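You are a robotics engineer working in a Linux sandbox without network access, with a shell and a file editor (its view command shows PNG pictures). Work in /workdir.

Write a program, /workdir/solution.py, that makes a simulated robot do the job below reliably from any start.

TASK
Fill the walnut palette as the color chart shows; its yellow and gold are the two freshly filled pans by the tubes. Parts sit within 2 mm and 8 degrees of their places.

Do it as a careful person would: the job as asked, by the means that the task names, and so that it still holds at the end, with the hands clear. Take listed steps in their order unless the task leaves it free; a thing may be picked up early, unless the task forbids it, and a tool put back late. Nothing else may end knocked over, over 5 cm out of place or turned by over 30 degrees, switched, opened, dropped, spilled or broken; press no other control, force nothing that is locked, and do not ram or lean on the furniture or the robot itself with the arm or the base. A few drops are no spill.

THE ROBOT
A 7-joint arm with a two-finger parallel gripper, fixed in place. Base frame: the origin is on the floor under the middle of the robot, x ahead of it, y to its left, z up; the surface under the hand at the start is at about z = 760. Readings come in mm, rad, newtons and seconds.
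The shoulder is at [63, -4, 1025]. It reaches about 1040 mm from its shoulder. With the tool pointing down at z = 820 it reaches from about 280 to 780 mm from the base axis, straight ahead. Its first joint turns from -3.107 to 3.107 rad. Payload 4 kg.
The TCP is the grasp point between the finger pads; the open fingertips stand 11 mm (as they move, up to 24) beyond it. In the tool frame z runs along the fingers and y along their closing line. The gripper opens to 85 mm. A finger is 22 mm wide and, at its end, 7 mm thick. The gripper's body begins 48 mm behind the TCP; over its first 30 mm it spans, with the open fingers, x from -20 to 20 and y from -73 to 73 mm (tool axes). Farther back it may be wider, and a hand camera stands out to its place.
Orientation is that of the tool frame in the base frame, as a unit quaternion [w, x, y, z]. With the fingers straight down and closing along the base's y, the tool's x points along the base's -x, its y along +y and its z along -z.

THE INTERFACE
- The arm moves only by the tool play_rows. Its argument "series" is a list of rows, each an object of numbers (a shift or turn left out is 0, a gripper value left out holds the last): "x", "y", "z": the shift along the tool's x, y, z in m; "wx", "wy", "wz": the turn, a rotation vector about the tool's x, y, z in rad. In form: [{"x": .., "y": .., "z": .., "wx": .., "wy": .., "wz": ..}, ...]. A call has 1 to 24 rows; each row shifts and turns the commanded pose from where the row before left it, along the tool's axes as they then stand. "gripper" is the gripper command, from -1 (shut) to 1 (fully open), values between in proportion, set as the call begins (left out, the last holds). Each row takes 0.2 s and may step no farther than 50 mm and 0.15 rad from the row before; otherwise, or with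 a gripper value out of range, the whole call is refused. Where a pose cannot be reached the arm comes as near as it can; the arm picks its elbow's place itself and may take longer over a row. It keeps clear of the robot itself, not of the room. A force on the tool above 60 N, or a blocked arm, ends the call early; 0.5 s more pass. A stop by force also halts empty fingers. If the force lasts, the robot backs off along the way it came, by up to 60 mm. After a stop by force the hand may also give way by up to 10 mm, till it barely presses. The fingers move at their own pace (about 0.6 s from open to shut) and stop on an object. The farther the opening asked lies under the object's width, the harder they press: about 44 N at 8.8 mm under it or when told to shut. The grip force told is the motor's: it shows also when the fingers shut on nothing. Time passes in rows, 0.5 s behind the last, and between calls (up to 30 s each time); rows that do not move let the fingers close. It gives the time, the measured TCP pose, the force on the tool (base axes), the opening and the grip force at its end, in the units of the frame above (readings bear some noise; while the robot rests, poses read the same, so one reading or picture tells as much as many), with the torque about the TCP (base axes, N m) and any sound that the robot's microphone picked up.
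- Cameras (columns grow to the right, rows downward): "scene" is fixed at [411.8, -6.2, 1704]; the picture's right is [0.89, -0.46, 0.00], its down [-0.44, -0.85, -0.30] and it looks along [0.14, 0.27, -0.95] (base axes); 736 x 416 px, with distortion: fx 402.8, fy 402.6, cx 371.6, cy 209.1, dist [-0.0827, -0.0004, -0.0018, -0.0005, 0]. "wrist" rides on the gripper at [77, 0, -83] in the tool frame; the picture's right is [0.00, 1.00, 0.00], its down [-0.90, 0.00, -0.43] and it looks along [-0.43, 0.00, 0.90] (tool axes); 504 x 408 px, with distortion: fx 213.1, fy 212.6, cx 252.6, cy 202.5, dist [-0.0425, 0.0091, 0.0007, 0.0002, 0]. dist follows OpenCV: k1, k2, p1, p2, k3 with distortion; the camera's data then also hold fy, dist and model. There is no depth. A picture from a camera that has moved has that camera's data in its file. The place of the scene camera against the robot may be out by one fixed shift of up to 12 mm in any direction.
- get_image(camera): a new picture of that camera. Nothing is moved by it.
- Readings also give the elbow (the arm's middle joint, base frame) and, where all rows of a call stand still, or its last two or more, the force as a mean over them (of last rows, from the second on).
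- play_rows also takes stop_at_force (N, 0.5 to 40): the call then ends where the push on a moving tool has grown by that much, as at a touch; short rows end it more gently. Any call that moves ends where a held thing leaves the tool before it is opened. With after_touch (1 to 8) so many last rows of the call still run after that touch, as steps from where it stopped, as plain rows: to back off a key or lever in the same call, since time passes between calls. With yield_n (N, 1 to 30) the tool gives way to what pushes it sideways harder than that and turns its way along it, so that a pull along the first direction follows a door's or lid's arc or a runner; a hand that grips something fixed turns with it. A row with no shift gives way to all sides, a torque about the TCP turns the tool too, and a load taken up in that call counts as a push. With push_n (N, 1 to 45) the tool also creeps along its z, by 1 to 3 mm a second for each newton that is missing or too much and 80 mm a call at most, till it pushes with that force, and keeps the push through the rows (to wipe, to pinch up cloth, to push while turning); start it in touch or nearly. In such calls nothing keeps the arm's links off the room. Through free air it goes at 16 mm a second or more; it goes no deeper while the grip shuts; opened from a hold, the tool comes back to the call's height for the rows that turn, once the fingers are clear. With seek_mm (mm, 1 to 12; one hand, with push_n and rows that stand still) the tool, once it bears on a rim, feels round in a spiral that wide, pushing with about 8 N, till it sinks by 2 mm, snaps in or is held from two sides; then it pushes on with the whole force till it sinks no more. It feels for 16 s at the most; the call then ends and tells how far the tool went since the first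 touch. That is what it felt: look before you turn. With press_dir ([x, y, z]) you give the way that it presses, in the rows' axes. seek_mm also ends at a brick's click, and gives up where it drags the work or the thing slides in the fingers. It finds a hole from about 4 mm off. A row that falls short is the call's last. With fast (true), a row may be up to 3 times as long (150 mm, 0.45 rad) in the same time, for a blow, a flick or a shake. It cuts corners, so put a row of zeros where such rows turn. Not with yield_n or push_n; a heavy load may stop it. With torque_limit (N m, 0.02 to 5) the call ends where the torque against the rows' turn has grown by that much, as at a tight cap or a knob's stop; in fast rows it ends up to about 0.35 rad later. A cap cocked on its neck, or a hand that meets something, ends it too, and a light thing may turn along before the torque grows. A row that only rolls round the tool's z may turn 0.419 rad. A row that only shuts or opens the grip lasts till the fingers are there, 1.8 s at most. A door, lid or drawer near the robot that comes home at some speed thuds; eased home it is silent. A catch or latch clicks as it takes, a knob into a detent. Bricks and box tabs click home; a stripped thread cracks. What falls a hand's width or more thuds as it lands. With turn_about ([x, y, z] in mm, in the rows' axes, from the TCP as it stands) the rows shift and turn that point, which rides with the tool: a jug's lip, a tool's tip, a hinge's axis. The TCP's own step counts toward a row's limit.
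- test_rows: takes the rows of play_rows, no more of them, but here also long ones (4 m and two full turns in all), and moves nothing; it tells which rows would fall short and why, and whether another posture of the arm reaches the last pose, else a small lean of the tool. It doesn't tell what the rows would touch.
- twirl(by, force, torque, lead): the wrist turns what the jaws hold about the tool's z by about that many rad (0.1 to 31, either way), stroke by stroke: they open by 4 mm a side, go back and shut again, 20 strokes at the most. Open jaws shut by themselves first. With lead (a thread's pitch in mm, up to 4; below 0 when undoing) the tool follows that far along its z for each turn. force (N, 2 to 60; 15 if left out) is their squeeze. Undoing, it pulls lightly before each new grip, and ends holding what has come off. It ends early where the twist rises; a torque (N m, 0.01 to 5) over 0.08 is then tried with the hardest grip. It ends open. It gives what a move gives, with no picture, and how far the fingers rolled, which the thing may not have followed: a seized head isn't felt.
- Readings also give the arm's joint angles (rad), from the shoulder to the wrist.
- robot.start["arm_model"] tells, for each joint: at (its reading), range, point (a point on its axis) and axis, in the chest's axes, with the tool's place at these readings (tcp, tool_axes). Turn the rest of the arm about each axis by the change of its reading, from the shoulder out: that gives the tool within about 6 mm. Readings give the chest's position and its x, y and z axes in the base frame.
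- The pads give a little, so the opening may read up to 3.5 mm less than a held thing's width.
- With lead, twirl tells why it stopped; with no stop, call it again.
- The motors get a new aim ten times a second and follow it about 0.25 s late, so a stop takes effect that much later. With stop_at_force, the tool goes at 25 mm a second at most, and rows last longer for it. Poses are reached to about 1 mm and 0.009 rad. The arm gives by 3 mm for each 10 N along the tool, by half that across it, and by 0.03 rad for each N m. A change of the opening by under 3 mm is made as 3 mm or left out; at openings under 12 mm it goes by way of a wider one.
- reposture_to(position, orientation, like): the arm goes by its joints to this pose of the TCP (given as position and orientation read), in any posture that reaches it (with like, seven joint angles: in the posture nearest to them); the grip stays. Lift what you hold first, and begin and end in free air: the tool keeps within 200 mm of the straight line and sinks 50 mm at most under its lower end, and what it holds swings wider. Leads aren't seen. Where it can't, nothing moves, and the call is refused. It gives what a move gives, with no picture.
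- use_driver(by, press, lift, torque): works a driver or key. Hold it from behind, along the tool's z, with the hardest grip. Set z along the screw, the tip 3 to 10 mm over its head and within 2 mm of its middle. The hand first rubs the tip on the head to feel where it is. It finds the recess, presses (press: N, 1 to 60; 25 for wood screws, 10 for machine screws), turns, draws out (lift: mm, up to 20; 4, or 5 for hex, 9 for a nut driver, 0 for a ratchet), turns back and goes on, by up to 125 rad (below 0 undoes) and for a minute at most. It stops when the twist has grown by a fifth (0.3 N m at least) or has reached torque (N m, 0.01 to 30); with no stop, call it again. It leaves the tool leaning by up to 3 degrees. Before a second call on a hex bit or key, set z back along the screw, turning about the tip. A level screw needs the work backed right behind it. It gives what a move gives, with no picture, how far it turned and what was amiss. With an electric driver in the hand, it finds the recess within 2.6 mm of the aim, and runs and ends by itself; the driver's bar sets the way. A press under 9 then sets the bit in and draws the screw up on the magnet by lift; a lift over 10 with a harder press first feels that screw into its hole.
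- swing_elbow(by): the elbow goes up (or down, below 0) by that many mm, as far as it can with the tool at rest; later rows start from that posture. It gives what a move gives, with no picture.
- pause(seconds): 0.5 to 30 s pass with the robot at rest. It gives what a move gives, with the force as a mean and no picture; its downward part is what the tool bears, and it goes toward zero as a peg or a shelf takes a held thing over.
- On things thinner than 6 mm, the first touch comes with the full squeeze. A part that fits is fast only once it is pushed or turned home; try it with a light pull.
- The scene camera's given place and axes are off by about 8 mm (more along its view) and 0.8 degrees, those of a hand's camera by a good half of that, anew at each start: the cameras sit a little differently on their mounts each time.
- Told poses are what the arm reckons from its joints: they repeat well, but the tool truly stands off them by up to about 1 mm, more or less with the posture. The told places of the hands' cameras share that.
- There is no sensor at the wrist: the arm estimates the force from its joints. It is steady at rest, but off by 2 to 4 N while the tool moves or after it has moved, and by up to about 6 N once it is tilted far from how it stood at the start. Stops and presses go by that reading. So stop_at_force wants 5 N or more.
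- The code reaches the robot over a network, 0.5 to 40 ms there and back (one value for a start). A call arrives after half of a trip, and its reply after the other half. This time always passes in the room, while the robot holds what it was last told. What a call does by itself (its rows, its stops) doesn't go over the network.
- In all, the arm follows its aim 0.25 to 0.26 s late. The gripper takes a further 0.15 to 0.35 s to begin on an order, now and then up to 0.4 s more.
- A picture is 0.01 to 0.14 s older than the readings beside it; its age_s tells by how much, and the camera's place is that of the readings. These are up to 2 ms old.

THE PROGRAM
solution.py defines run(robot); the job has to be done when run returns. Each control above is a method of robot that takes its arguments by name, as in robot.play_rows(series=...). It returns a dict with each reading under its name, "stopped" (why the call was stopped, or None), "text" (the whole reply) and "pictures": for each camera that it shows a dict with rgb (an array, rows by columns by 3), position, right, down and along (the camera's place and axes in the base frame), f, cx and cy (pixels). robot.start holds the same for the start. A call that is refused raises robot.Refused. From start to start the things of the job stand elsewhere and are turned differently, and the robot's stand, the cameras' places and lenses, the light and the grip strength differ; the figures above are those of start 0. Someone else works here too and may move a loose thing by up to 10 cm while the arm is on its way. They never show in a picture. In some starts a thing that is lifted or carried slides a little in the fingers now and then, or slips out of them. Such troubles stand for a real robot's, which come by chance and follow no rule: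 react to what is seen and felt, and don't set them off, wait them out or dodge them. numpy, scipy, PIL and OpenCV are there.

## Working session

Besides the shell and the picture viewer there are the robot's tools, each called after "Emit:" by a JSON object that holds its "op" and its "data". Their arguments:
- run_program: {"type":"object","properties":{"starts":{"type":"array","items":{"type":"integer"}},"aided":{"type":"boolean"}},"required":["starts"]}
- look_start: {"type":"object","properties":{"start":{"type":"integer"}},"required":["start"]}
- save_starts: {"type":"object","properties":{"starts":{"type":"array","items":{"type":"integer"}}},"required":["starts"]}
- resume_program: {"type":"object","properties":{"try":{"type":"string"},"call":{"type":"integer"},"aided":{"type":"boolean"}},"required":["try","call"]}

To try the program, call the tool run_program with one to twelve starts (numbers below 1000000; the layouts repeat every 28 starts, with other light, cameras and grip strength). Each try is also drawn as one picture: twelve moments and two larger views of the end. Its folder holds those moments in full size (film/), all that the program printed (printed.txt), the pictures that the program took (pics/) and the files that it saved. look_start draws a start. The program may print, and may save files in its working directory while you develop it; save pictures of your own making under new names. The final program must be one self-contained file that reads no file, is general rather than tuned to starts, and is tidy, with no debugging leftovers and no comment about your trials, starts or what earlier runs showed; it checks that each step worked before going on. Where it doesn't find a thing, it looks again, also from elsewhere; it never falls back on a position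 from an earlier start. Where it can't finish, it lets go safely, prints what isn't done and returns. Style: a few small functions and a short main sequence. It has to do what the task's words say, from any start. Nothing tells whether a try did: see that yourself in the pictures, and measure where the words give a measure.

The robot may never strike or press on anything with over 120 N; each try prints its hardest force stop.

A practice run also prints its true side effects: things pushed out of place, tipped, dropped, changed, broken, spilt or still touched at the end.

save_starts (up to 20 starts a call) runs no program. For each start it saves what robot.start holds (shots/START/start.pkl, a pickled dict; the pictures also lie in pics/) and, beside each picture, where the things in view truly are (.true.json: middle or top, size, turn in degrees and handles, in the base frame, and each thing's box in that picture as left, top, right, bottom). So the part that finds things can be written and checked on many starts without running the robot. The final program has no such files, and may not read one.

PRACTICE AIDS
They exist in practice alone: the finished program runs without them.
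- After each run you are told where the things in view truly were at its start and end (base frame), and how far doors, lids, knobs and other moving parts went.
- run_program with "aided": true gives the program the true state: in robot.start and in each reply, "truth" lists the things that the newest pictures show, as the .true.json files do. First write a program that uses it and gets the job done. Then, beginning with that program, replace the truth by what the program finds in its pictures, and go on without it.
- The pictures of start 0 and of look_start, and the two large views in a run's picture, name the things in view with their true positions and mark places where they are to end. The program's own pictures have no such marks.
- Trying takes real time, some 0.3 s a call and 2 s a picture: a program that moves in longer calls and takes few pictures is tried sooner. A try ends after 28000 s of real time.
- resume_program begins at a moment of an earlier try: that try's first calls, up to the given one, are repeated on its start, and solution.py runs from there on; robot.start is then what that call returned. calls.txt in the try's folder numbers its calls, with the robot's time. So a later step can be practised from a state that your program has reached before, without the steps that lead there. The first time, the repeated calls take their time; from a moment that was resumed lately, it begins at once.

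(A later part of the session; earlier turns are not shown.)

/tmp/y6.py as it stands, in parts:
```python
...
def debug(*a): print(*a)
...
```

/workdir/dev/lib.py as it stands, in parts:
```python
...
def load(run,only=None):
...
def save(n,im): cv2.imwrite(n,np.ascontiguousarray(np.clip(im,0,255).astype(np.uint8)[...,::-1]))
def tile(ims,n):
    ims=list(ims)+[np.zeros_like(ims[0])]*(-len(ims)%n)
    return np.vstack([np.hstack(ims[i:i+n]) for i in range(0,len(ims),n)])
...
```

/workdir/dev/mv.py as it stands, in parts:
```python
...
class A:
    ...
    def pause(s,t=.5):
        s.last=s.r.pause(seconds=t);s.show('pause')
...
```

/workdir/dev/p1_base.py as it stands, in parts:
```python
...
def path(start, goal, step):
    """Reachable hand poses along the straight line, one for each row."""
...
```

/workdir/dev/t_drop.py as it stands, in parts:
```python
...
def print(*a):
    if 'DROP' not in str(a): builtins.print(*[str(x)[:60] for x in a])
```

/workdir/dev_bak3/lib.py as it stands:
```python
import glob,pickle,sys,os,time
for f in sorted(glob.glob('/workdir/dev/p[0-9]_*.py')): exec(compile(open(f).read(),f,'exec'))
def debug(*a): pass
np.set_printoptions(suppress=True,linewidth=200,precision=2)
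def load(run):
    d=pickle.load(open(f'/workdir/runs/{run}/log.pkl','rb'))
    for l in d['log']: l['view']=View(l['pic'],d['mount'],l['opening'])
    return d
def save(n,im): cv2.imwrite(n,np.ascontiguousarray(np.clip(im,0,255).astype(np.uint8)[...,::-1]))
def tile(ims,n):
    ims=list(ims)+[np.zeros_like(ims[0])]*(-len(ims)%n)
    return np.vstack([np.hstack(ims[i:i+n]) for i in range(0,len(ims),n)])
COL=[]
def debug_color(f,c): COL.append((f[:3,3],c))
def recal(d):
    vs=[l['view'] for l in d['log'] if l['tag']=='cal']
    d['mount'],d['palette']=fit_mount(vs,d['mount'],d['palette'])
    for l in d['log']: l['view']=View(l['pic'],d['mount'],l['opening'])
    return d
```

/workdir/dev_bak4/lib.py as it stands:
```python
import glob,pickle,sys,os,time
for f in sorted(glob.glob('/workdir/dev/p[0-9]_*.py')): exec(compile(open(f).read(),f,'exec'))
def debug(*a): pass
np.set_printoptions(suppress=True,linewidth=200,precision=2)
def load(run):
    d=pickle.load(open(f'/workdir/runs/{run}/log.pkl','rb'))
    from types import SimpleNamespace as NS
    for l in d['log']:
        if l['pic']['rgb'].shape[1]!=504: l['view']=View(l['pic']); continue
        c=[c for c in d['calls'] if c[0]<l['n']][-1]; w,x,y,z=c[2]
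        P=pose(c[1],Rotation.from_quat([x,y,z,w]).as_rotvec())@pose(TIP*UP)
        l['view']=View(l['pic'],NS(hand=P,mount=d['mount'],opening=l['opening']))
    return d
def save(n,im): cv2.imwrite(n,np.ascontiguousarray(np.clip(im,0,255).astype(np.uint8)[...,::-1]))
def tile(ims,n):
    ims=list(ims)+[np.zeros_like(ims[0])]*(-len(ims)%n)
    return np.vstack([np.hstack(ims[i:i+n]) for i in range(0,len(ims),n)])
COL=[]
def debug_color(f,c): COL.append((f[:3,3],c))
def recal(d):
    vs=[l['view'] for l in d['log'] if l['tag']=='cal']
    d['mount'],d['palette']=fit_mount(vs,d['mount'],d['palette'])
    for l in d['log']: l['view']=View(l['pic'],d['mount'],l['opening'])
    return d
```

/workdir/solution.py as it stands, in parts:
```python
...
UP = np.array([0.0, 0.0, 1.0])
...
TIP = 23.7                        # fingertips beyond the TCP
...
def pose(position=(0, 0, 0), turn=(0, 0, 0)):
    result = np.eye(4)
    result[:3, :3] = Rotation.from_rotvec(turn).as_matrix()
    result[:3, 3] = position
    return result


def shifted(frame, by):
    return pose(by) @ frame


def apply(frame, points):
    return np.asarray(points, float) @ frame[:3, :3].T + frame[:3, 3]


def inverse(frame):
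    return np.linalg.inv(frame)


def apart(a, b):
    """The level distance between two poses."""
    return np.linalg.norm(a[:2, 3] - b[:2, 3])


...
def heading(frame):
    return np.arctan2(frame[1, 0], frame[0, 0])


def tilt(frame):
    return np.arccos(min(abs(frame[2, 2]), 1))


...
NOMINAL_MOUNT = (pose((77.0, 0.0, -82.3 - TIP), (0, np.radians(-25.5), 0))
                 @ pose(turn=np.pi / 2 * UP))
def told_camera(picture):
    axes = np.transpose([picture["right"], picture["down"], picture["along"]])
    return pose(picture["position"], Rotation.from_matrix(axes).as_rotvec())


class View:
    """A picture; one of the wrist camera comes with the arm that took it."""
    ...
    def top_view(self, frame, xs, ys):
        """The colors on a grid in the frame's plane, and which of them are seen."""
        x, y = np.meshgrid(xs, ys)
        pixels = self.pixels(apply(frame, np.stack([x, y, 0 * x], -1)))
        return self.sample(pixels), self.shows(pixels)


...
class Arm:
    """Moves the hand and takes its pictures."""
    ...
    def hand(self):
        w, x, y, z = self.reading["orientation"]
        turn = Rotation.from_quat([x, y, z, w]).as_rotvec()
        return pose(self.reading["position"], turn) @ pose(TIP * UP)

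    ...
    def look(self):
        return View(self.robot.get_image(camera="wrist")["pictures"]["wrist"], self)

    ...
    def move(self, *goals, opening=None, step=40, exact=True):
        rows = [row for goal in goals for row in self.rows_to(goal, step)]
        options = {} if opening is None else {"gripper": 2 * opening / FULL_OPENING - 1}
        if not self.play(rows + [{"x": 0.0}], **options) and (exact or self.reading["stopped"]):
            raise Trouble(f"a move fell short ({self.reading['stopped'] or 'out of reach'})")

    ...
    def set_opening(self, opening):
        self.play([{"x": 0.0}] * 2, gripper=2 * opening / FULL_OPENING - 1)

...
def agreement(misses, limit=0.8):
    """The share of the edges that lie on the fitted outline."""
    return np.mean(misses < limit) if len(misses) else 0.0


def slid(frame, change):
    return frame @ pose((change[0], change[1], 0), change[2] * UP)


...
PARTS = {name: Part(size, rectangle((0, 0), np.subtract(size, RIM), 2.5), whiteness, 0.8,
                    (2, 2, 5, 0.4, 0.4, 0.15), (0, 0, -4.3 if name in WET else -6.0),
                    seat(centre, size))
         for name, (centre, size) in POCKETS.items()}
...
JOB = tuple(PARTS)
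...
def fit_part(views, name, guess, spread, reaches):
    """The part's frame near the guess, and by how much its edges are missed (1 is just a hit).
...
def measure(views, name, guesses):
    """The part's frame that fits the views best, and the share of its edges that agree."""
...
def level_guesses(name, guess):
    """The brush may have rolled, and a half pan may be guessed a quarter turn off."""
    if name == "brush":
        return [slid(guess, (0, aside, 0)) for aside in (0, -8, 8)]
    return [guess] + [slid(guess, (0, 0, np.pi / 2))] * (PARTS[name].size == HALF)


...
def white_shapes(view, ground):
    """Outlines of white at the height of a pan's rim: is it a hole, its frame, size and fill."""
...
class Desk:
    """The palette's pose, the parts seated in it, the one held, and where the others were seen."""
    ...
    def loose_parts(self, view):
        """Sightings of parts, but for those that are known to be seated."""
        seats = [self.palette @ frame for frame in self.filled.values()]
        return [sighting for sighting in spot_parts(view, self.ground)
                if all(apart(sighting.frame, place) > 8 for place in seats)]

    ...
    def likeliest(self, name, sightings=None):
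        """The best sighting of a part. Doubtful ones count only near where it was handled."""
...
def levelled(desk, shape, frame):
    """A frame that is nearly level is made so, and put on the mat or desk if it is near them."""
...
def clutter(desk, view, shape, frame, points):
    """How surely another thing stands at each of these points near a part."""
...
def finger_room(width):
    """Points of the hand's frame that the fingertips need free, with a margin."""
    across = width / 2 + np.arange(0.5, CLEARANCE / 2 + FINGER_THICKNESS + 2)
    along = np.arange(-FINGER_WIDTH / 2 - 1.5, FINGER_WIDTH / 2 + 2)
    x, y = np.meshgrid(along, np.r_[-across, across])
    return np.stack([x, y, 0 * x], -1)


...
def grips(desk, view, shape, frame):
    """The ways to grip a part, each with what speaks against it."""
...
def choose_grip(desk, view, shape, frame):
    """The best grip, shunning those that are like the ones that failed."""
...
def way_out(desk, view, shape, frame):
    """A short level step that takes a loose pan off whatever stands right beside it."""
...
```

View /tmp/a.png

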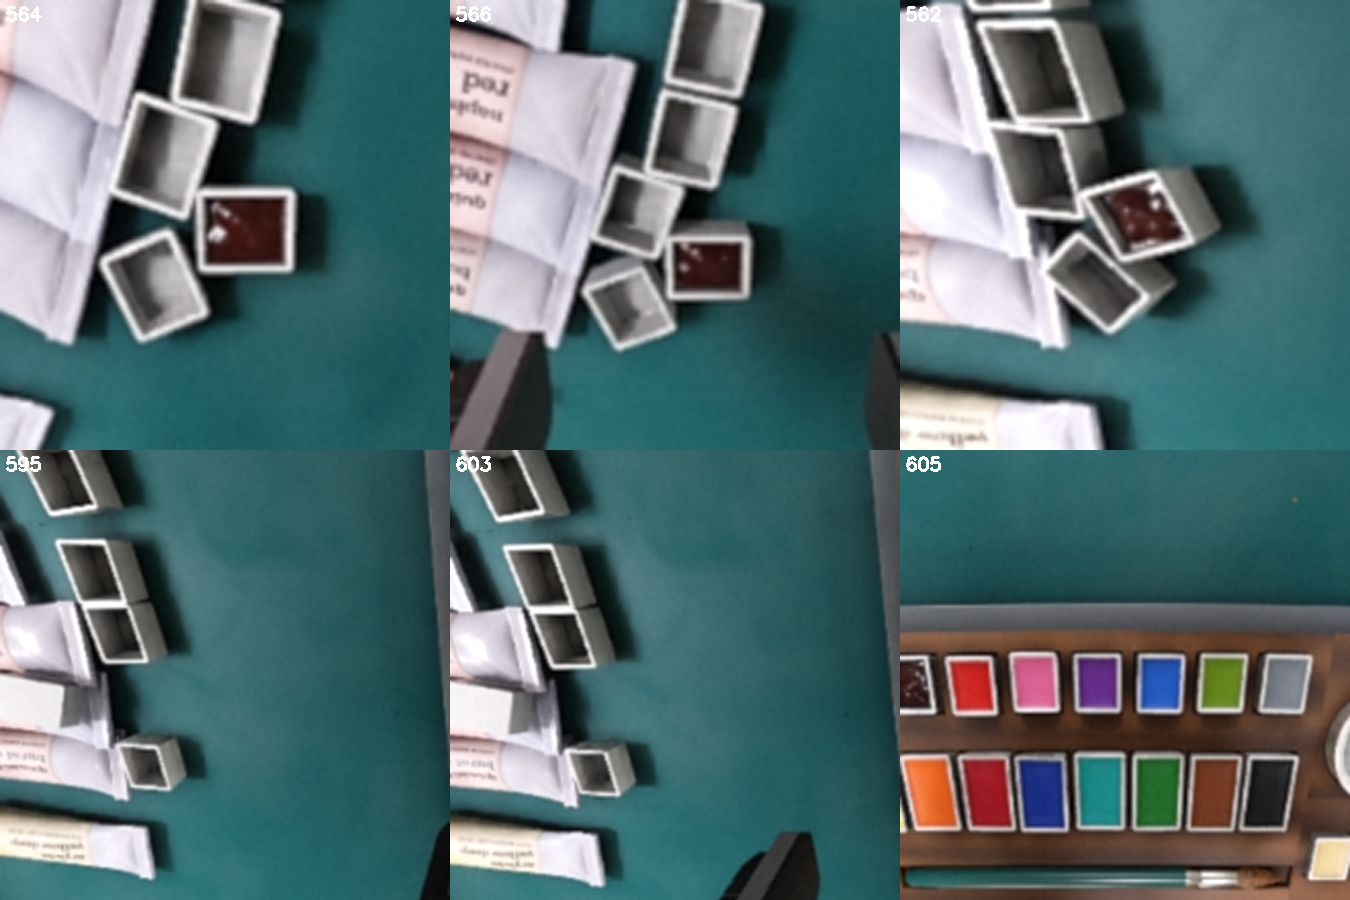

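```bash
cd /workdir; cat dev/build.sh; sh dev/build.sh; tail -3 solution.py; grep -l "" runs/*_start{23,51,1003,1031,2011,4027}/printed.txt 2>/dev/null; for d in runs/*_start*; do s=${d##*start}; if [ $((s % 28)) = 23 ]; then echo $d; grep -h "grip gold\|aside" $d/debug.txt 2>/dev/null | tail -4; fi; done
```

```text
cd /workdir/dev; cat p[0-9]_*.py dbg.py t_job.py > ../solution.py; python3 -m pyflakes ../solution.py 2>/dev/null | head; python3 -c "import ast;ast.parse(open('../solution.py').read())"
    finally:
        desk = KEEP.get('desk')
        dump(mount=desk and desk.arm.mount, palette=desk and desk.palette)
runs/009_start23/printed.txt
runs/030_start51/printed.txt
runs/009_start23
runs/030_start51
[213 p48] aside [1.4 2.7 0. ]
[493 p103] grip gold 4.7 [-7.   0.  -4.3] False 20 0
[498 p103] aside [-2.  -2.2  0. ]
[512 p106] grip gold 0.0 [ 0.  -0.  -4.3] True 3 0
runs/050_start6015
```

Emit:
{"op": "run_program", "data": {"starts": [6015], "aided": true}}

```text
start 6015: the program ran to its end; ended at 733 s after 544 calls; force stops 0; side effects: none; picture: runs/051_start6015/film.png
truly, at the start (base frame, mm): arylide yellow deep half pan middle [518.0, 342.0, 765.0], turned -8.0 degrees; quinacridone gold half pan middle [522.0, 395.0, 765.0], turned 57.0 degrees; scarlet half pan middle [609.0, 161.0, 771.0], turned 0.0 degrees; rose half pan middle [282.0, 360.0, 771.0], turned 42.0 degrees; violet half pan middle [649.0, 84.0, 771.0], turned 43.0 degrees; cobalt half pan middle [471.0, 78.0, 771.0], turned -123.0 degrees; olive half pan middle [315.0, 468.0, 770.0], turned -72.0 degrees; slate half pan middle [233.0, 234.0, 768.0], turned -76.0 degrees; lemon whole pan middle [614.0, 21.0, 771.0], turned 81.0 degrees; orange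 whole pan middle [310.0, 402.0, 771.0], turned 151.0 degrees; crimson whole pan middle [540.0, 102.0, 771.0], turned 48.0 degrees; prussian whole pan middle [250.0, 392.0, 771.0], turned 38.0 degrees; turquoise whole pan middle [541.0, 19.0, 771.0], turned -94.0 degrees; emerald whole pan middle [194.0, 308.0, 771.0], turned -58.0 degrees; chestnut whole pan middle [359.0, 373.0, 771.0], turned 36.0 degrees; black whole pan middle [572.0, 70.0, 771.0], turned 54.0 degrees
truly, at the end (base frame, mm): arylide yellow deep half pan middle [405.0, 337.0, 782.0], turned -135.0 degrees; quinacridone gold half pan middle [420.0, 320.0, 782.0], turned -135.0 degrees; scarlet half pan middle [437.0, 305.0, 782.0], turned -135.0 degrees; rose half pan middle [452.0, 289.0, 782.0], turned -135.0 degrees; violet half pan middle [467.0, 274.0, 782.0], turned 45.0 degrees; cobalt half pan middle [483.0, 258.0, 782.0], turned 45.0 degrees; olive half pan middle [498.0, 243.0, 782.0], turned 46.0 degrees; slate half pan middle [514.0, 227.0, 782.0], turned 45.0 degrees; lemon whole pan middle [376.0, 308.0, 782.0], turned 45.0 degrees; orange whole pan middle [392.0, 292.0, 782.0], turned 45.0 degrees; crimson whole pan middle [407.0, 277.0, 782.0], turned 45.0 degrees; prussian whole pan middle [423.0, 261.0, 782.0], turned -135.0 degrees; turquoise whole pan middle [439.0, 246.0, 782.0], turned -135.0 degrees; emerald whole pan middle [454.0, 230.0, 782.0], turned 45.0 degrees; chestnut whole pan middle [470.0, 214.0, 782.0], turned 45.0 degrees; black whole pan middle [486.0, 199.0, 782.0], turned -135.0 degrees
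The palette is filled.
```

```bash
cd /workdir; cp final_v2.py solution.py; grep -h "gold\|aside" runs/051_start6015/debug.txt | grep -v seated | tail -12; cat > /tmp/r1.py <<'EOF'
exec(open('/workdir/dev/lib.py').read())
import json
from types import SimpleNamespace as NS
d=load('051_start6015',only=[]); mount=d['mount']; pal=d['palette']
def pic(run,n):
    p=json.load(open(f'/workdir/runs/{run}/pics/{n:03d}_wrist.json')); p['rgb']=cv2.imread(f'/workdir/runs/{run}/pics/{n:03d}_wrist.png')[...,::-1]; return p
c=[c for c in d['calls'] if c[0]<d['log'][3]['n']][-1]; w,x,y,z=c[2]
l=pickle.load(open('/workdir/runs/051_start6015/log.pkl','rb'))['log'][3]
told=inverse(pose(c[1],Rotation.from_quat([x,y,z,w]).as_rotvec())@pose(TIP*UP))@told_camera(l['pic'])
def view(n,op=58):
    p=pic('050_start6015',n); return View(p,NS(hand=told_camera(p)@inverse(told),mount=mount,opening=op))
vs=[view(564),view(566)]
desk=Desk(None,pal); desk.filled={n:PARTS[n].seat for n in JOB if n!='gold'}
s=desk.likeliest('gold',desk.loose_parts(vs[0]))
frame,share=measure(vs,'gold',level_guesses('gold',s.frame)); print(frame[:3,3],np.degrees([tilt(frame),heading(frame)]),share)
frame=levelled(desk,'gold',frame); print(frame[:3,3])
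for g in sorted(grips(desk,vs[0],'gold',frame),key=lambda g:g.cost)[:5]: print(round(g.turn,1),apply(inverse(g.frame),g.hand[:3,3]),g.square,round(g.cost,1),clutter(desk,vs[0],'gold',frame,apply(g.hand,finger_room(g.width))).sum())
g=choose_grip(desk,vs[0],'gold',frame); print(way_out(desk,vs[0],'gold',frame)@frame[:3,:3])
grid=np.arange(-40,40,0.1); im=vs[0].top_view(frame,grid,-grid)[0].copy()
for sgn in (-1,1):
    q=apply(inverse(frame)@g.hand,[(a,sgn*(g.width/2+3.5+b),0) for a,b in((-11,0),(11,0),(11,7),(-11,7))])
    cv2.polylines(im,[np.int32(np.c_[q[:,0]+40,40-q[:,1]]*10)],True,(255,0,0),2)
save('/tmp/a.png',im)
EOF
python3 /tmp/r1.py
```

```text
[214 p48] aside [1.3 2.7 0. ]
[494 p104] sight gold ('gold', (1.2), array([ 4., -4.]))
[496 p105] measure gold [522.  395.2 770.1] 3.2 0.99 2
[496 p105] grip gold 4.7 [-7.   0.  -4.3] False 20 0
[501 p105] aside [-2.1 -2.2  0. ]
[513 p107] sight gold ('gold', (1.8), array([-1., -1.]))
[515 p108] measure gold [302.6 363.9 776.3] 1.4 1.0 2
[515 p108] grip gold 0.0 [-0.   0.  -4.3] True 3 0
[524 p109] drift gold -0.27 0.0 4 true [[-0.2, -1.0, 0.4, 0]]
[527 p109] insert gold [-0.1  0.4 -0.5] 1.4 [-1. -1.  3.]
[521.51 395.58 770.03] [  3.89 147.12] 1.0
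[521.51 395.58 770.4 ]
4.7 [-7.  -0.  -4.3] False 19.8 0.22326667606830597
4.7 [-4.   0.  -4.3] False 36.3 19.767471000552177
4.7 [-2.   0.  -4.3] False 65.4 50.86453936994076
3.1 [-0.   0.  -4.3] True 92.8 90.26142208650708
4.7 [ 0.   0.  -4.3] False 94.3 81.69124366343021
[0.52 2.95 0.  ]
```

View /tmp/a.png

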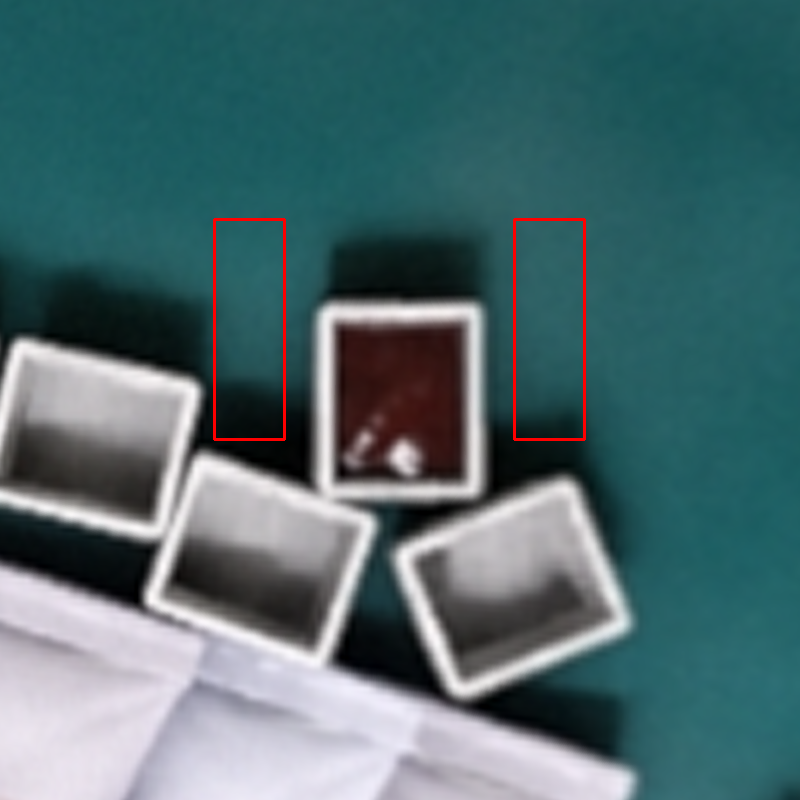

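```bash
cd /workdir/dev; cat > t_peek.py <<'EOF'


def run(robot):
    arm = Arm.__new__(Arm); arm.robot, arm.reading = robot, robot.start; arm.aim = arm.hand; arm.mount = NOMINAL_MOUNT
    print(arm.hand[:3, 3].round(1), np.degrees(heading(arm.hand)).round(1), arm.opening, arm.reading['wrist_force'], arm.reading['text'][-300:])
    arm.look()
    if arm.opening > 20:
        arm.set_opening(6); arm.look(); print(arm.hand[:3, 3].round(1), arm.opening)
    arm.move(shifted(arm.hand, (-2.05, -2.2, 0.5)), step=1); arm.look()
    arm.move(shifted(arm.hand, 35 * UP), step=12); arm.look()
EOF
cat p[0-9]_*.py dbg.py t_peek.py > ../solution.py
```

```text
(no output)
```

Emit:
{"op": "resume_program", "data": {"try": "050_start6015", "call": 523, "aided": true}}

```text
start 6015: the program ran to its end; ended at 709 s after 5 calls; force stops 0; side effects: pan gold is still touched; picture: runs/052_start6015/film.png
truly, at the start (base frame, mm): arylide yellow deep half pan middle [518.0, 342.0, 765.0], turned -8.0 degrees; quinacridone gold half pan middle [522.0, 395.0, 765.0], turned 57.0 degrees; scarlet half pan middle [609.0, 161.0, 771.0], turned 0.0 degrees; rose half pan middle [282.0, 360.0, 771.0], turned 42.0 degrees; violet half pan middle [649.0, 84.0, 771.0], turned 43.0 degrees; cobalt half pan middle [471.0, 78.0, 771.0], turned -123.0 degrees; olive half pan middle [315.0, 468.0, 770.0], turned -72.0 degrees; slate half pan middle [233.0, 234.0, 768.0], turned -76.0 degrees; lemon whole pan middle [614.0, 21.0, 771.0], turned 81.0 degrees; orange whole pan middle [310.0, 402.0, 771.0], turned 151.0 degrees; crimson whole pan middle [540.0, 102.0, 771.0], turned 48.0 degrees; prussian whole pan middle [250.0, 392.0, 771.0], turned 38.0 degrees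; turquoise whole pan middle [541.0, 19.0, 771.0], turned -94.0 degrees; emerald whole pan middle [194.0, 308.0, 771.0], turned -58.0 degrees; chestnut whole pan middle [359.0, 373.0, 771.0], turned 36.0 degrees; black whole pan middle [572.0, 70.0, 771.0], turned 54.0 degrees
truly, at the end (base frame, mm): quinacridone gold half pan middle [520.0, 392.0, 800.0], turned 57.0 degrees; scarlet half pan middle [436.0, 305.0, 782.0], turned -135.0 degrees; rose half pan middle [452.0, 290.0, 782.0], turned -135.0 degrees; violet half pan middle [468.0, 274.0, 782.0], turned 45.0 degrees; cobalt half pan middle [483.0, 258.0, 782.0], turned 45.0 degrees; olive half pan middle [499.0, 243.0, 782.0], turned 45.0 degrees; slate half pan middle [514.0, 227.0, 782.0], turned 44.0 degrees; lemon whole pan middle [376.0, 308.0, 782.0], turned 45.0 degrees; crimson whole pan middle [408.0, 276.0, 782.0], turned 44.0 degrees; prussian whole pan middle [423.0, 261.0, 782.0], turned -136.0 degrees; turquoise whole pan middle [440.0, 246.0, 782.0], turned -135.0 degrees; emerald whole pan middle [455.0, 230.0, 782.0], turned 45.0 degrees; chestnut whole pan middle [470.0, 214.0, 782.0], turned 45.0 degrees; black whole pan middle [486.0, 199.0, 782.0], turned -135.0 degrees; buff half pan middle [488.0, 158.0, 782.0], turned 45.0 degrees; mint half pan middle [504.0, 142.0, 782.0], turned -135.0 degrees
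[518.3 389.1 767. ] 56.9 16.1 [-0.8, -1.2, 2.7] -0.07]
gripper_width: 16.1
gripper_force: 20.6
joint angles: [0.613, 0.955, -0.187, 1.204, 0.183, 1.004, 0.171]
elbow: [342.9, 192.2, 1269.0]
joints allow a turn about the tool's z of: [3.84, -3.316]
chest position: [-0.1, -0.0, 1024.7]
chest axes: [[1.0, 0.0, 0.0], [0.0, 1.0, 0.0], [0.0, 0.0, 1.0]]
```

```bash
cd /workdir; cp final_v2.py solution.py; ls runs/052_start6015/pics | grep png; python3 - <<'EOF'
import cv2,glob,numpy as np
fs=sorted(glob.glob('/workdir/runs/052_start6015/pics/*wrist.png'))[-3:]
cv2.imwrite('/tmp/a.png',np.hstack([cv2.resize(cv2.imread(f)[40:290,150:370],None,fx=2,fy=2,interpolation=cv2.INTER_CUBIC) for f in fs]))
EOF
```

```text
573_wrist.png
575_wrist.png
577_wrist.png
```

View /tmp/a.png

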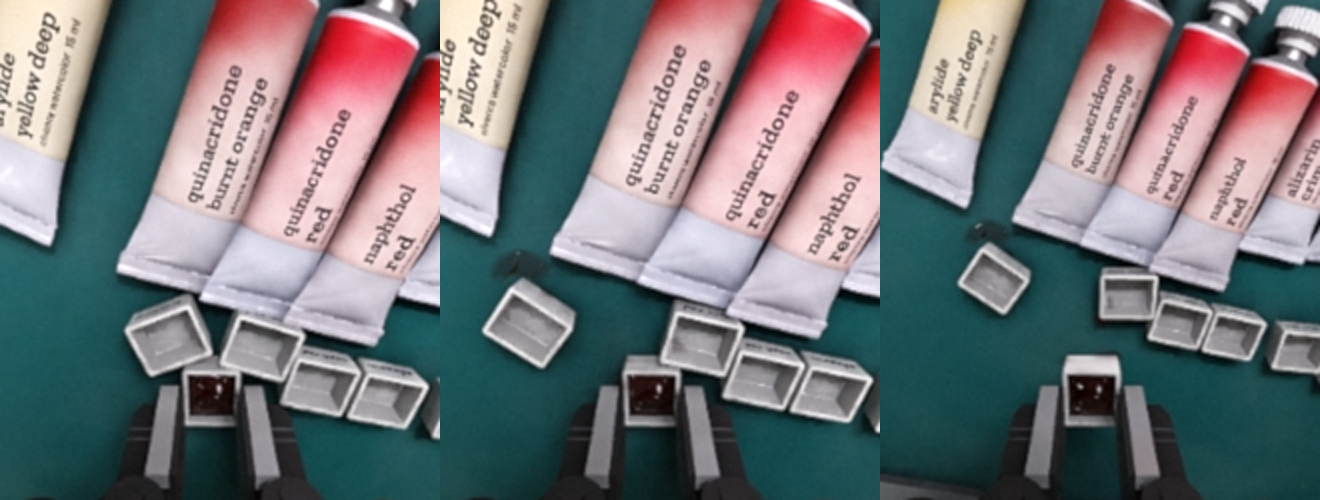

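```bash
cd /workdir; python3 - <<'EOF'
import glob,re,collections
by=collections.defaultdict(list)
for f in sorted(glob.glob('runs/0[3-5]*/debug.txt')):
    s=int(f.split('start')[1].split('/')[0]); last=None
    for l in open(f):
        m=re.search(r'grip (\S+) (\S+) \[(.*?)\] (\w+) (\d+)',l)
        if m: last=m.groups()
        if 'aside' in l and last and last[0] in('gold','yellow'): by[s%28].append((f[5:8],last[0],last[1],last[2].split()[0],last[4]))
for k in sorted(by): print(k,by[k])
EOF
python3 -c "
import pickle;print(pickle.load(open('runs/051_start6015/log.pkl','rb'))['mount'].round(5).tolist())"
```

```text
2 [('045', 'gold', '4.7', '-7.', '20')]
6 [('045', 'gold', '4.7', '-7.', '20')]
12 [('030', 'gold', '4.7', '-7.', '20')]
13 [('036', 'gold', '0.0', '-0.', '13')]
14 [('036', 'gold', '4.7', '-7.', '20'), ('040', 'gold', '4.7', '-7.', '19')]
15 [('030', 'gold', '4.7', '-7.', '21'), ('040', 'gold', '4.7', '-7.', '20')]
18 [('036', 'gold', '4.7', '-7.', '21'), ('036', 'gold', '3.1', '-7.', '22')]
23 [('030', 'gold', '4.7', '-7.', '20'), ('051', 'gold', '4.7', '-7.', '20')]
27 [('030', 'gold', '4.7', '-7.', '19')]
[[0.00457, -0.90208, -0.43155, 78.90712], [0.99995, 0.00805, -0.00626, -0.8431], [0.00912, -0.4315, 0.90207, -105.34847], [0.0, 0.0, 0.0, 1.0]]
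```

```bash
cd /workdir/dev; cat > t_peek.py <<'EOF'


def empties(arm):
    view = arm.look(); found = []
    for hole, frame, size, fill in white_shapes(view, lambda v, p: 760.0):
        if hole and 9 < size[0] < 17 and 12 < size[1] < 21 and fill > 0.7 and np.linalg.norm(frame[:2, 3] - (525, 410)) < 60:
            if all(apart(frame, f) > 5 for f in found): found.append(frame)
    return found
def run(robot):
    arm = Arm.__new__(Arm); arm.robot, arm.reading = robot, robot.start; arm.aim = arm.hand
    arm.mount = np.array([[0.00457, -0.90208, -0.43155, 78.90712], [0.99995, 0.00805, -0.00626, -0.8431], [0.00912, -0.4315, 0.90207, -105.34847], [0.0, 0.0, 0.0, 1.0]])
    home = arm.hand; ref = [f for f in empties(arm) if 20 < apart(f, home) < 38]
    print('ref', [f[:2, 3].round().tolist() for f in ref])
    def check(tag):
        now = empties(arm); d = [round(min([apart(f, g) for g in now], default=99), 1) for f in ref]
        print(tag, (inverse(home) @ arm.hand)[:3, 3].round(1), *d, end=' | ')
        return max(d) < 4
    back = -home[:3, 0] * (1, 1, 0)
    for tag, act in PLAN:
        act(arm, home, back)
        if not check(tag): print('JUMP'); break
def wait(t): return 'wait', lambda arm, home, back: arm.robot.pause(seconds=t)
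def go(d, up, step): return f'go{d},{up}', lambda arm, home, back: arm.move(shifted(home, d * back + up * UP), step=step)
EOF
(cat p[0-9]_*.py dbg.py t_peek.py; echo "PLAN = [wait(5), go(8,0.3,20), go(3,0.3,2), go(8,0.3,2), go(2,0.3,2), go(8,0.3,2), go(1,0.3,2), go(8,0.3,2), go(0.5,0.3,2), go(8,0.3,2), go(0,0.3,2), go(8,0.3,2), go(0,0.3,2), go(8,0.3,2), go(-0.5,0.3,2), go(8,0.3,2), go(-1,0.3,2), go(8,0.3,2)]") > ../solution.py
```

```text
(no output)
```

Emit:
{"op": "resume_program", "data": {"try": "050_start6015", "call": 523}}

```text
start 6015: the program crashed; ended at 712 s after 3 calls; force stops 0; side effects: pan gold is still touched; picture: runs/053_start6015/film.png
truly, at the start (base frame, mm): arylide yellow deep half pan middle [518.0, 342.0, 765.0], turned -8.0 degrees; quinacridone gold half pan middle [522.0, 395.0, 765.0], turned 57.0 degrees; scarlet half pan middle [609.0, 161.0, 771.0], turned 0.0 degrees; rose half pan middle [282.0, 360.0, 771.0], turned 42.0 degrees; violet half pan middle [649.0, 84.0, 771.0], turned 43.0 degrees; cobalt half pan middle [471.0, 78.0, 771.0], turned -123.0 degrees; olive half pan middle [315.0, 468.0, 770.0], turned -72.0 degrees; slate half pan middle [233.0, 234.0, 768.0], turned -76.0 degrees; lemon whole pan middle [614.0, 21.0, 771.0], turned 81.0 degrees; orange whole pan middle [310.0, 402.0, 771.0], turned 151.0 degrees; crimson whole pan middle [540.0, 102.0, 771.0], turned 48.0 degrees; prussian whole pan middle [250.0, 392.0, 771.0], turned 38.0 degrees; turquoise whole pan middle [541.0, 19.0, 771.0], turned -94.0 degrees; emerald whole pan middle [194.0, 308.0, 771.0], turned -58.0 degrees; chestnut whole pan middle [359.0, 373.0, 771.0], turned 36.0 degrees; black whole pan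 middle [572.0, 70.0, 771.0], turned 54.0 degrees
truly, at the end (base frame, mm): arylide yellow deep half pan middle [404.0, 336.0, 782.0], turned -136.0 degrees; quinacridone gold half pan middle [522.0, 394.0, 765.0], turned 57.0 degrees; scarlet half pan middle [436.0, 305.0, 782.0], turned -135.0 degrees; rose half pan middle [452.0, 290.0, 782.0], turned -135.0 degrees; violet half pan middle [468.0, 274.0, 782.0], turned 45.0 degrees; cobalt half pan middle [483.0, 258.0, 782.0], turned 45.0 degrees; olive half pan middle [499.0, 243.0, 782.0], turned 45.0 degrees; slate half pan middle [514.0, 227.0, 782.0], turned 44.0 degrees; lemon whole pan middle [376.0, 308.0, 782.0], turned 45.0 degrees; crimson whole pan middle [408.0, 276.0, 782.0], turned 44.0 degrees; prussian whole pan middle [423.0, 261.0, 782.0], turned -136.0 degrees; turquoise whole pan middle [440.0, 246.0, 782.0], turned -135.0 degrees; emerald whole pan middle [455.0, 230.0, 782.0], turned 45.0 degrees; chestnut whole pan middle [470.0, 214.0, 782.0], turned 45.0 degrees; black whole pan middle [486.0, 199.0, 782.0], turned -135.0 degrees; buff half pan middle [488.0, 158.0, 782.0], turned 45.0 degrees
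ref []
wait [ 0. -0. -0.] | Traceback (most recent call last):
  File "<frozen runpy>", line 203, in _run_module_as_main
  File "<frozen runpy>", line 88, in _run_code
  File "solution.py", line 1517, in run
    if not check(tag): print('JUMP'); break
           ~~~~~^^^^^
  File "solution.py", line 1513, in check
    return max(d) < 4
           ~~~^^^
ValueError: max() iterable argument is empty
```

```bash
cd /workdir/dev; python3 - <<'EOF'
s=open('t_peek.py').read()
a=s.index('def empties'); b=s.index('def run')
s=s[:a]+'''GOLD = pose((521.5, 395.6, 770), np.radians(147.1) * UP)
REF = [slid(GOLD, (x, y, np.radians(t))) for x, y, t in ((11.3, -19, 111.4), (-13.8, -16, 70.5), (-29.5, -3.8, 76))]
def empties(view):
    out = []
    for k, f in enumerate(REF):
        frame, misses = fit_part([view], 'gold', f, (2, 2, 1e-3, 1e-4, 1e-4, 0.1), (1.9, 1.5, 1.2))
        out.append((round(float(apart(frame, f)), 1), round(float(agreement(misses, 1.5)), 1))); REF[k] = frame
    return out
'''+s[b:]
a=s.index('    home = arm.hand; ref'); b=s.index('    back = ')
s=s[:a]+'''    home = arm.hand
    def check(tag):
        d = empties(arm.look())
        print(tag, round(float((inverse(home) @ arm.hand)[0, 3]), 1), *[x for x, _ in d], min(a for _, a in d), end=' | ')
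        return min(a for _, a in d) > 0.55
    check('ref')
'''+s[b:]
open('t_peek.py','w').write(s)
EOF
cat > /tmp/r2.py <<'EOF'
exec(open('/tmp/r1.py').read().split('def view')[0]); exec(open('/workdir/dev/t_peek.py').read())
for n in (573,575,577):
    p=pic('052_start6015',n); print(empties(View(p,NS(hand=told_camera(p)@inverse(told),mount=mount,opening=16))))
EOF
python3 /tmp/r2.py; (cat p[0-9]_*.py dbg.py t_peek.py; echo "PLAN = [wait(5), go(8,0.3,20), go(3,0.3,2), go(8,0.3,2), go(2,0.3,2), go(8,0.3,2), go(1,0.3,2), go(8,0.3,2), go(0.5,0.3,2), go(8,0.3,2), go(0,0.3,2), go(8,0.3,2), go(0,0.3,2), go(8,0.3,2), go(-0.5,0.3,2), go(8,0.3,2), go(-1,0.3,2), go(8,0.3,2)]") > ../solution.py
```

```text
[(1.0, 1.0), (0.9, 1.0), (0.0, 0.0)]
[(1.7, 0.7), (1.3, 1.0), (0.0, 0.0)]
[(1.3, 0.5), (1.1, 1.0), (1.7, 0.9)]
```

```bash
cd /workdir/dev; sed -i "s/round(float(agreement(misses, 1.5)), 1)/round(float(np.mean(whiteness(view.sample(view.pixels(apply(frame, PARTS['gold'].outline.points)))) > 130)), 1)/; s/, (-29.5, -3.8, 76))/)/; s/> 0.55/> 0.75/" t_peek.py; python3 /tmp/r2.py; (cat p[0-9]_*.py dbg.py t_peek.py; echo "PLAN = [wait(5), go(8,0.3,20), go(3,0.3,2), go(8,0.3,2), go(2,0.3,2), go(8,0.3,2), go(1,0.3,2), go(8,0.3,2), go(0.5,0.3,2), go(8,0.3,2), go(0,0.3,2), go(8,0.3,2), go(0,0.3,2), go(8,0.3,2), go(-0.5,0.3,2), go(8,0.3,2), go(-1,0.3,2), go(8,0.3,2)]") > ../solution.py
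```

```text
[(1.0, 1.0), (0.9, 1.0)]
[(1.7, 0.1), (1.3, 1.0)]
[(1.3, 0.0), (1.1, 1.0)]
```

Emit:
{"op": "resume_program", "data": {"try": "050_start6015", "call": 523}}

```text
start 6015: the program ran to its end; ended at 713 s after 5 calls; force stops 0; side effects: pan gold is still touched; picture: runs/054_start6015/film.png
truly, at the start (base frame, mm): arylide yellow deep half pan middle [518.0, 342.0, 765.0], turned -8.0 degrees; quinacridone gold half pan middle [522.0, 395.0, 765.0], turned 57.0 degrees; scarlet half pan middle [609.0, 161.0, 771.0], turned 0.0 degrees; rose half pan middle [282.0, 360.0, 771.0], turned 42.0 degrees; violet half pan middle [649.0, 84.0, 771.0], turned 43.0 degrees; cobalt half pan middle [471.0, 78.0, 771.0], turned -123.0 degrees; olive half pan middle [315.0, 468.0, 770.0], turned -72.0 degrees; slate half pan middle [233.0, 234.0, 768.0], turned -76.0 degrees; lemon whole pan middle [614.0, 21.0, 771.0], turned 81.0 degrees; orange whole pan middle [310.0, 402.0, 771.0], turned 151.0 degrees; crimson whole pan middle [540.0, 102.0, 771.0], turned 48.0 degrees; prussian whole pan middle [250.0, 392.0, 771.0], turned 38.0 degrees; turquoise whole pan middle [541.0, 19.0, 771.0], turned -94.0 degrees; emerald whole pan middle [194.0, 308.0, 771.0], turned -58.0 degrees; chestnut whole pan middle [359.0, 373.0, 771.0], turned 36.0 degrees; black whole pan middle [572.0, 70.0, 771.0], turned 54.0 degrees
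truly, at the end (base frame, mm): arylide yellow deep half pan middle [404.0, 336.0, 782.0], turned -136.0 degrees; quinacridone gold half pan middle [517.0, 388.0, 765.0], turned 57.0 degrees; scarlet half pan middle [436.0, 305.0, 782.0], turned -135.0 degrees; rose half pan middle [452.0, 290.0, 782.0], turned -135.0 degrees; violet half pan middle [468.0, 274.0, 782.0], turned 45.0 degrees; cobalt half pan middle [483.0, 258.0, 782.0], turned 45.0 degrees; olive half pan middle [499.0, 243.0, 782.0], turned 45.0 degrees; slate half pan middle [514.0, 227.0, 782.0], turned 44.0 degrees; lemon whole pan middle [376.0, 308.0, 782.0], turned 45.0 degrees; crimson whole pan middle [408.0, 276.0, 782.0], turned 44.0 degrees; prussian whole pan middle [423.0, 261.0, 782.0], turned -136.0 degrees; turquoise whole pan middle [440.0, 246.0, 782.0], turned -135.0 degrees; emerald whole pan middle [455.0, 230.0, 782.0], turned 45.0 degrees; chestnut whole pan middle [470.0, 214.0, 782.0], turned 45.0 degrees; black whole pan middle [486.0, 199.0, 782.0], turned -135.0 degrees; buff half pan middle [488.0, 158.0, 782.0], turned 45.0 degrees
ref 0.0 1.1 0.7 1.0 | wait 0.0 0.1 0.1 1.0 | go8,0.3 -7.7 0.6 1.6 0.6 | JUMP
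```

```bash
cd /workdir; cat > /tmp/r3.py <<'EOF'
exec(open('/tmp/r1.py').read().split('def view')[0]); exec(open('/workdir/dev/t_peek.py').read())
ims=[]
def top(run,n):
    p=pic(run,n); v=View(p,NS(hand=told_camera(p)@inverse(told),mount=mount,opening=16))
    g=np.arange(-45,45,0.18); im=v.top_view(GOLD,g,-g-10)[0].copy(); cv2.putText(im,f'{run[:3]} {n}',(5,20),0,0.6,(255,255,0),2); return im
run=sys.argv[1]
ns=sorted(int(os.path.basename(f).split('_')[0]) for f in glob.glob(f'/workdir/runs/{run}/pics/*wrist.png'))
ims=[top('050_start6015',564)]+[top(run,ns[int(k)]) for k in sys.argv[2:]]
save('/tmp/a.png',tile(ims,3))
EOF
python3 /tmp/r3.py 054_start6015 -2 -1
```

```text
(no output)
```

View /tmp/a.png

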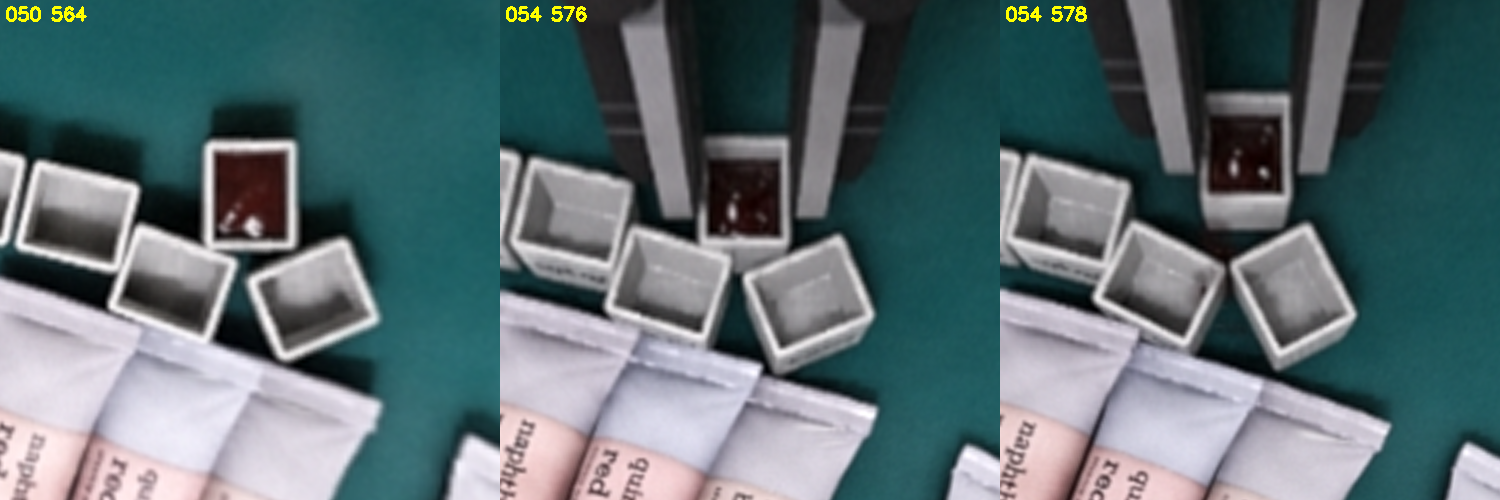

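```bash
cd /workdir/dev; sed -i "s/if not check(tag): print('JUMP'); break/check(tag)/; s/print(tag, round(float((inverse(home) @ arm.hand)\[0, 3\]), 1),/print(tag, (inverse(home) @ arm.hand)[:3, 3].round(1), np.round(arm.reading['wrist_force']),/; s/end=' | '/end='\\\\n'/" t_peek.py; (cat p[0-9]_*.py dbg.py t_peek.py; echo "PLAN = [go(0.3,0.3,2), go(0.6,0.6,2), go(1,1,2), go(1.5,1.5,2), go(2,2,2), go(3,2,2), go(5,2,2), go(5,12,5)]") > ../solution.py
```

```text
(no output)
```

Emit:
{"op": "resume_program", "data": {"try": "050_start6015", "call": 523}}

```text
start 6015: the program ran to its end; ended at 715 s after 17 calls; force stops 0; side effects: pan gold is still touched; picture: runs/055_start6015/film.png
truly, at the start (base frame, mm): arylide yellow deep half pan middle [518.0, 342.0, 765.0], turned -8.0 degrees; quinacridone gold half pan middle [522.0, 395.0, 765.0], turned 57.0 degrees; scarlet half pan middle [609.0, 161.0, 771.0], turned 0.0 degrees; rose half pan middle [282.0, 360.0, 771.0], turned 42.0 degrees; violet half pan middle [649.0, 84.0, 771.0], turned 43.0 degrees; cobalt half pan middle [471.0, 78.0, 771.0], turned -123.0 degrees; olive half pan middle [315.0, 468.0, 770.0], turned -72.0 degrees; slate half pan middle [233.0, 234.0, 768.0], turned -76.0 degrees; lemon whole pan middle [614.0, 21.0, 771.0], turned 81.0 degrees; orange whole pan middle [310.0, 402.0, 771.0], turned 151.0 degrees; crimson whole pan middle [540.0, 102.0, 771.0], turned 48.0 degrees; prussian whole pan middle [250.0, 392.0, 771.0], turned 38.0 degrees; turquoise whole pan middle [541.0, 19.0, 771.0], turned -94.0 degrees; emerald whole pan middle [194.0, 308.0, 771.0], turned -58.0 degrees; chestnut whole pan middle [359.0, 373.0, 771.0], turned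 36.0 degrees; black whole pan middle [572.0, 70.0, 771.0], turned 54.0 degrees
truly, at the end (base frame, mm): quinacridone gold half pan middle [519.0, 389.0, 778.0], turned 57.0 degrees; scarlet half pan middle [436.0, 305.0, 782.0], turned -135.0 degrees; rose half pan middle [452.0, 290.0, 782.0], turned -135.0 degrees; violet half pan middle [468.0, 274.0, 782.0], turned 45.0 degrees; cobalt half pan middle [483.0, 258.0, 782.0], turned 45.0 degrees; olive half pan middle [499.0, 243.0, 782.0], turned 45.0 degrees; slate half pan middle [514.0, 227.0, 782.0], turned 44.0 degrees; lemon whole pan middle [376.0, 308.0, 782.0], turned 45.0 degrees; crimson whole pan middle [408.0, 276.0, 782.0], turned 44.0 degrees; prussian whole pan middle [423.0, 261.0, 782.0], turned -136.0 degrees; turquoise whole pan middle [440.0, 246.0, 782.0], turned -135.0 degrees; emerald whole pan middle [455.0, 230.0, 782.0], turned 45.0 degrees; chestnut whole pan middle [470.0, 214.0, 782.0], turned 45.0 degrees; black whole pan middle [486.0, 199.0, 782.0], turned -135.0 degrees; buff half pan middle [488.0, 158.0, 782.0], turned 45.0 degrees; mint half pan middle [504.0, 142.0, 782.0], turned -135.0 degrees
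ref [ 0. -0. -0.] [-1. -1.  3.] 1.1 0.7 1.0
go0.3,0.3 [ 0. -0. -0.] [-1. -1.  3.] 0.1 0.1 1.0
go0.6,0.6 [-0.7 -0.4 -0.9] [-0. -1.  2.] 1.6 1.6 0.4
go1,1 [-0.9  0.7 -1.5] [-0. -0.  4.] 0.7 0.4 0.5
go1.5,1.5 [-1.7 -0.4 -0.2] [-0. -2.  3.] 0.8 1.8 0.5
go2,2 [-1.8  0.5 -2.6] [-1. -1.  3.] 0.8 1.4 0.4
go3,2 [-2.7 -0.6 -2.2] [-0. -1.  3.] 0.8 1.3 0.5
go5,2 [-5.2  0.1 -1.6] [-1. -0.  3.] 1.8 0.2 0.5
go5,12 [ -5.4   0.3 -12.8] [-0.  0.  1.] 0.5 0.1 0.5
```

```bash
cd /workdir; cp final_v2.py solution.py; cat > /tmp/r4.py <<'EOF'
exec(open('/workdir/dev/lib.py').read())
import re
ims=[]
for f in sorted(glob.glob('/workdir/runs/0[3-5]*/debug.txt')):
    run=f.split('/')[3]; L=open(f).read().splitlines()
    idx=[i for i,l in enumerate(L) if 'grip gold 4.7 [-7' in l and any('aside' in m for m in L[i:i+4])]
    if not idx or not os.path.exists(f.replace('debug.txt','log.pkl')): continue
    i=idx[0]; p=int(re.search(r' p(\d+)',L[i])[1])
    dr=[int(re.search(r' p(\d+)',l)[1]) for l in L[i:] if 'drift gold' in l]
    if not dr: continue
    d=load(run,only=[p-1,p,dr[0]])
    t=[t for t in d['log'][p]['truth'] or [] if 'quin' in t['name']]
    if not t: continue
    G=pose(np.add(t[0]['centre'],(0,0,5)),np.radians(t[0]['yaw']+90)*UP)
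    if (inverse(G)@d['palette'])[1,3]<0: G=slid(G,(0,0,np.pi))
    g=np.arange(-42,42,0.34)
    pair=[d['log'][k]['view'].top_view(G,g-5,-g[:190]-20)[0].copy() for k in (p-1,dr[0])]
    im=np.vstack(pair); cv2.putText(im,run,(3,14),0,0.45,(255,255,0),1); ims.append(im)
    c=[c for c in d['calls'] if c[0]>d['log'][p]['n']]
    k=[j for j,x in enumerate(c) if x[3]<17.5][0]
    print(run,[apply(inverse(G),x[1]).round(1).tolist() for x in c[k-1:k+2]])
save('/tmp/a.png',tile(ims,5))
EOF
python3 /tmp/r4.py
```

```text
030_start40 [[-0.8, 7.3, 20.2], [-0.8, 7.3, 20.2], [-0.4, 10.6, 21.5]]
030_start43 [[0.2, 6.0, 19.3], [0.2, 6.0, 19.3], [0.6, 9.1, 20.6]]
030_start51 [[0.8, 6.3, 19.1], [0.7, 6.4, 19.2], [0.4, 8.9, 19.6]]
030_start55 [[0.1, 7.1, 19.9], [0.1, 7.1, 20.0], [0.5, 10.0, 20.2]]
036_start2002 [[-0.7, 9.4, 18.5], [-0.7, 9.4, 18.6], [-0.4, 12.7, 19.2]]
036_start2006 [[-0.0, 8.0, 19.4], [-0.2, 7.9, 19.8], [-0.1, 11.3, 21.0]]
040_start2002 [[0.2, 8.2, 18.9], [0.1, 8.1, 19.4], [0.8, 11.1, 19.4]]
040_start2003 [[-0.7, 6.1, 19.1], [-0.7, 6.1, 19.3], [-0.6, 8.5, 19.5]]
045_start4006 [[-0.4, 7.2, 19.8], [0.1, 7.8, 19.7], [0.5, 10.0, 19.4]]
045_start4010 [[-0.5, 6.9, 20.5], [-0.5, 6.9, 20.6], [-0.2, 10.4, 20.6]]
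051_start6015 [[1.0, 7.9, 19.5], [1.0, 7.9, 19.5], [1.3, 10.6, 20.5]]
```

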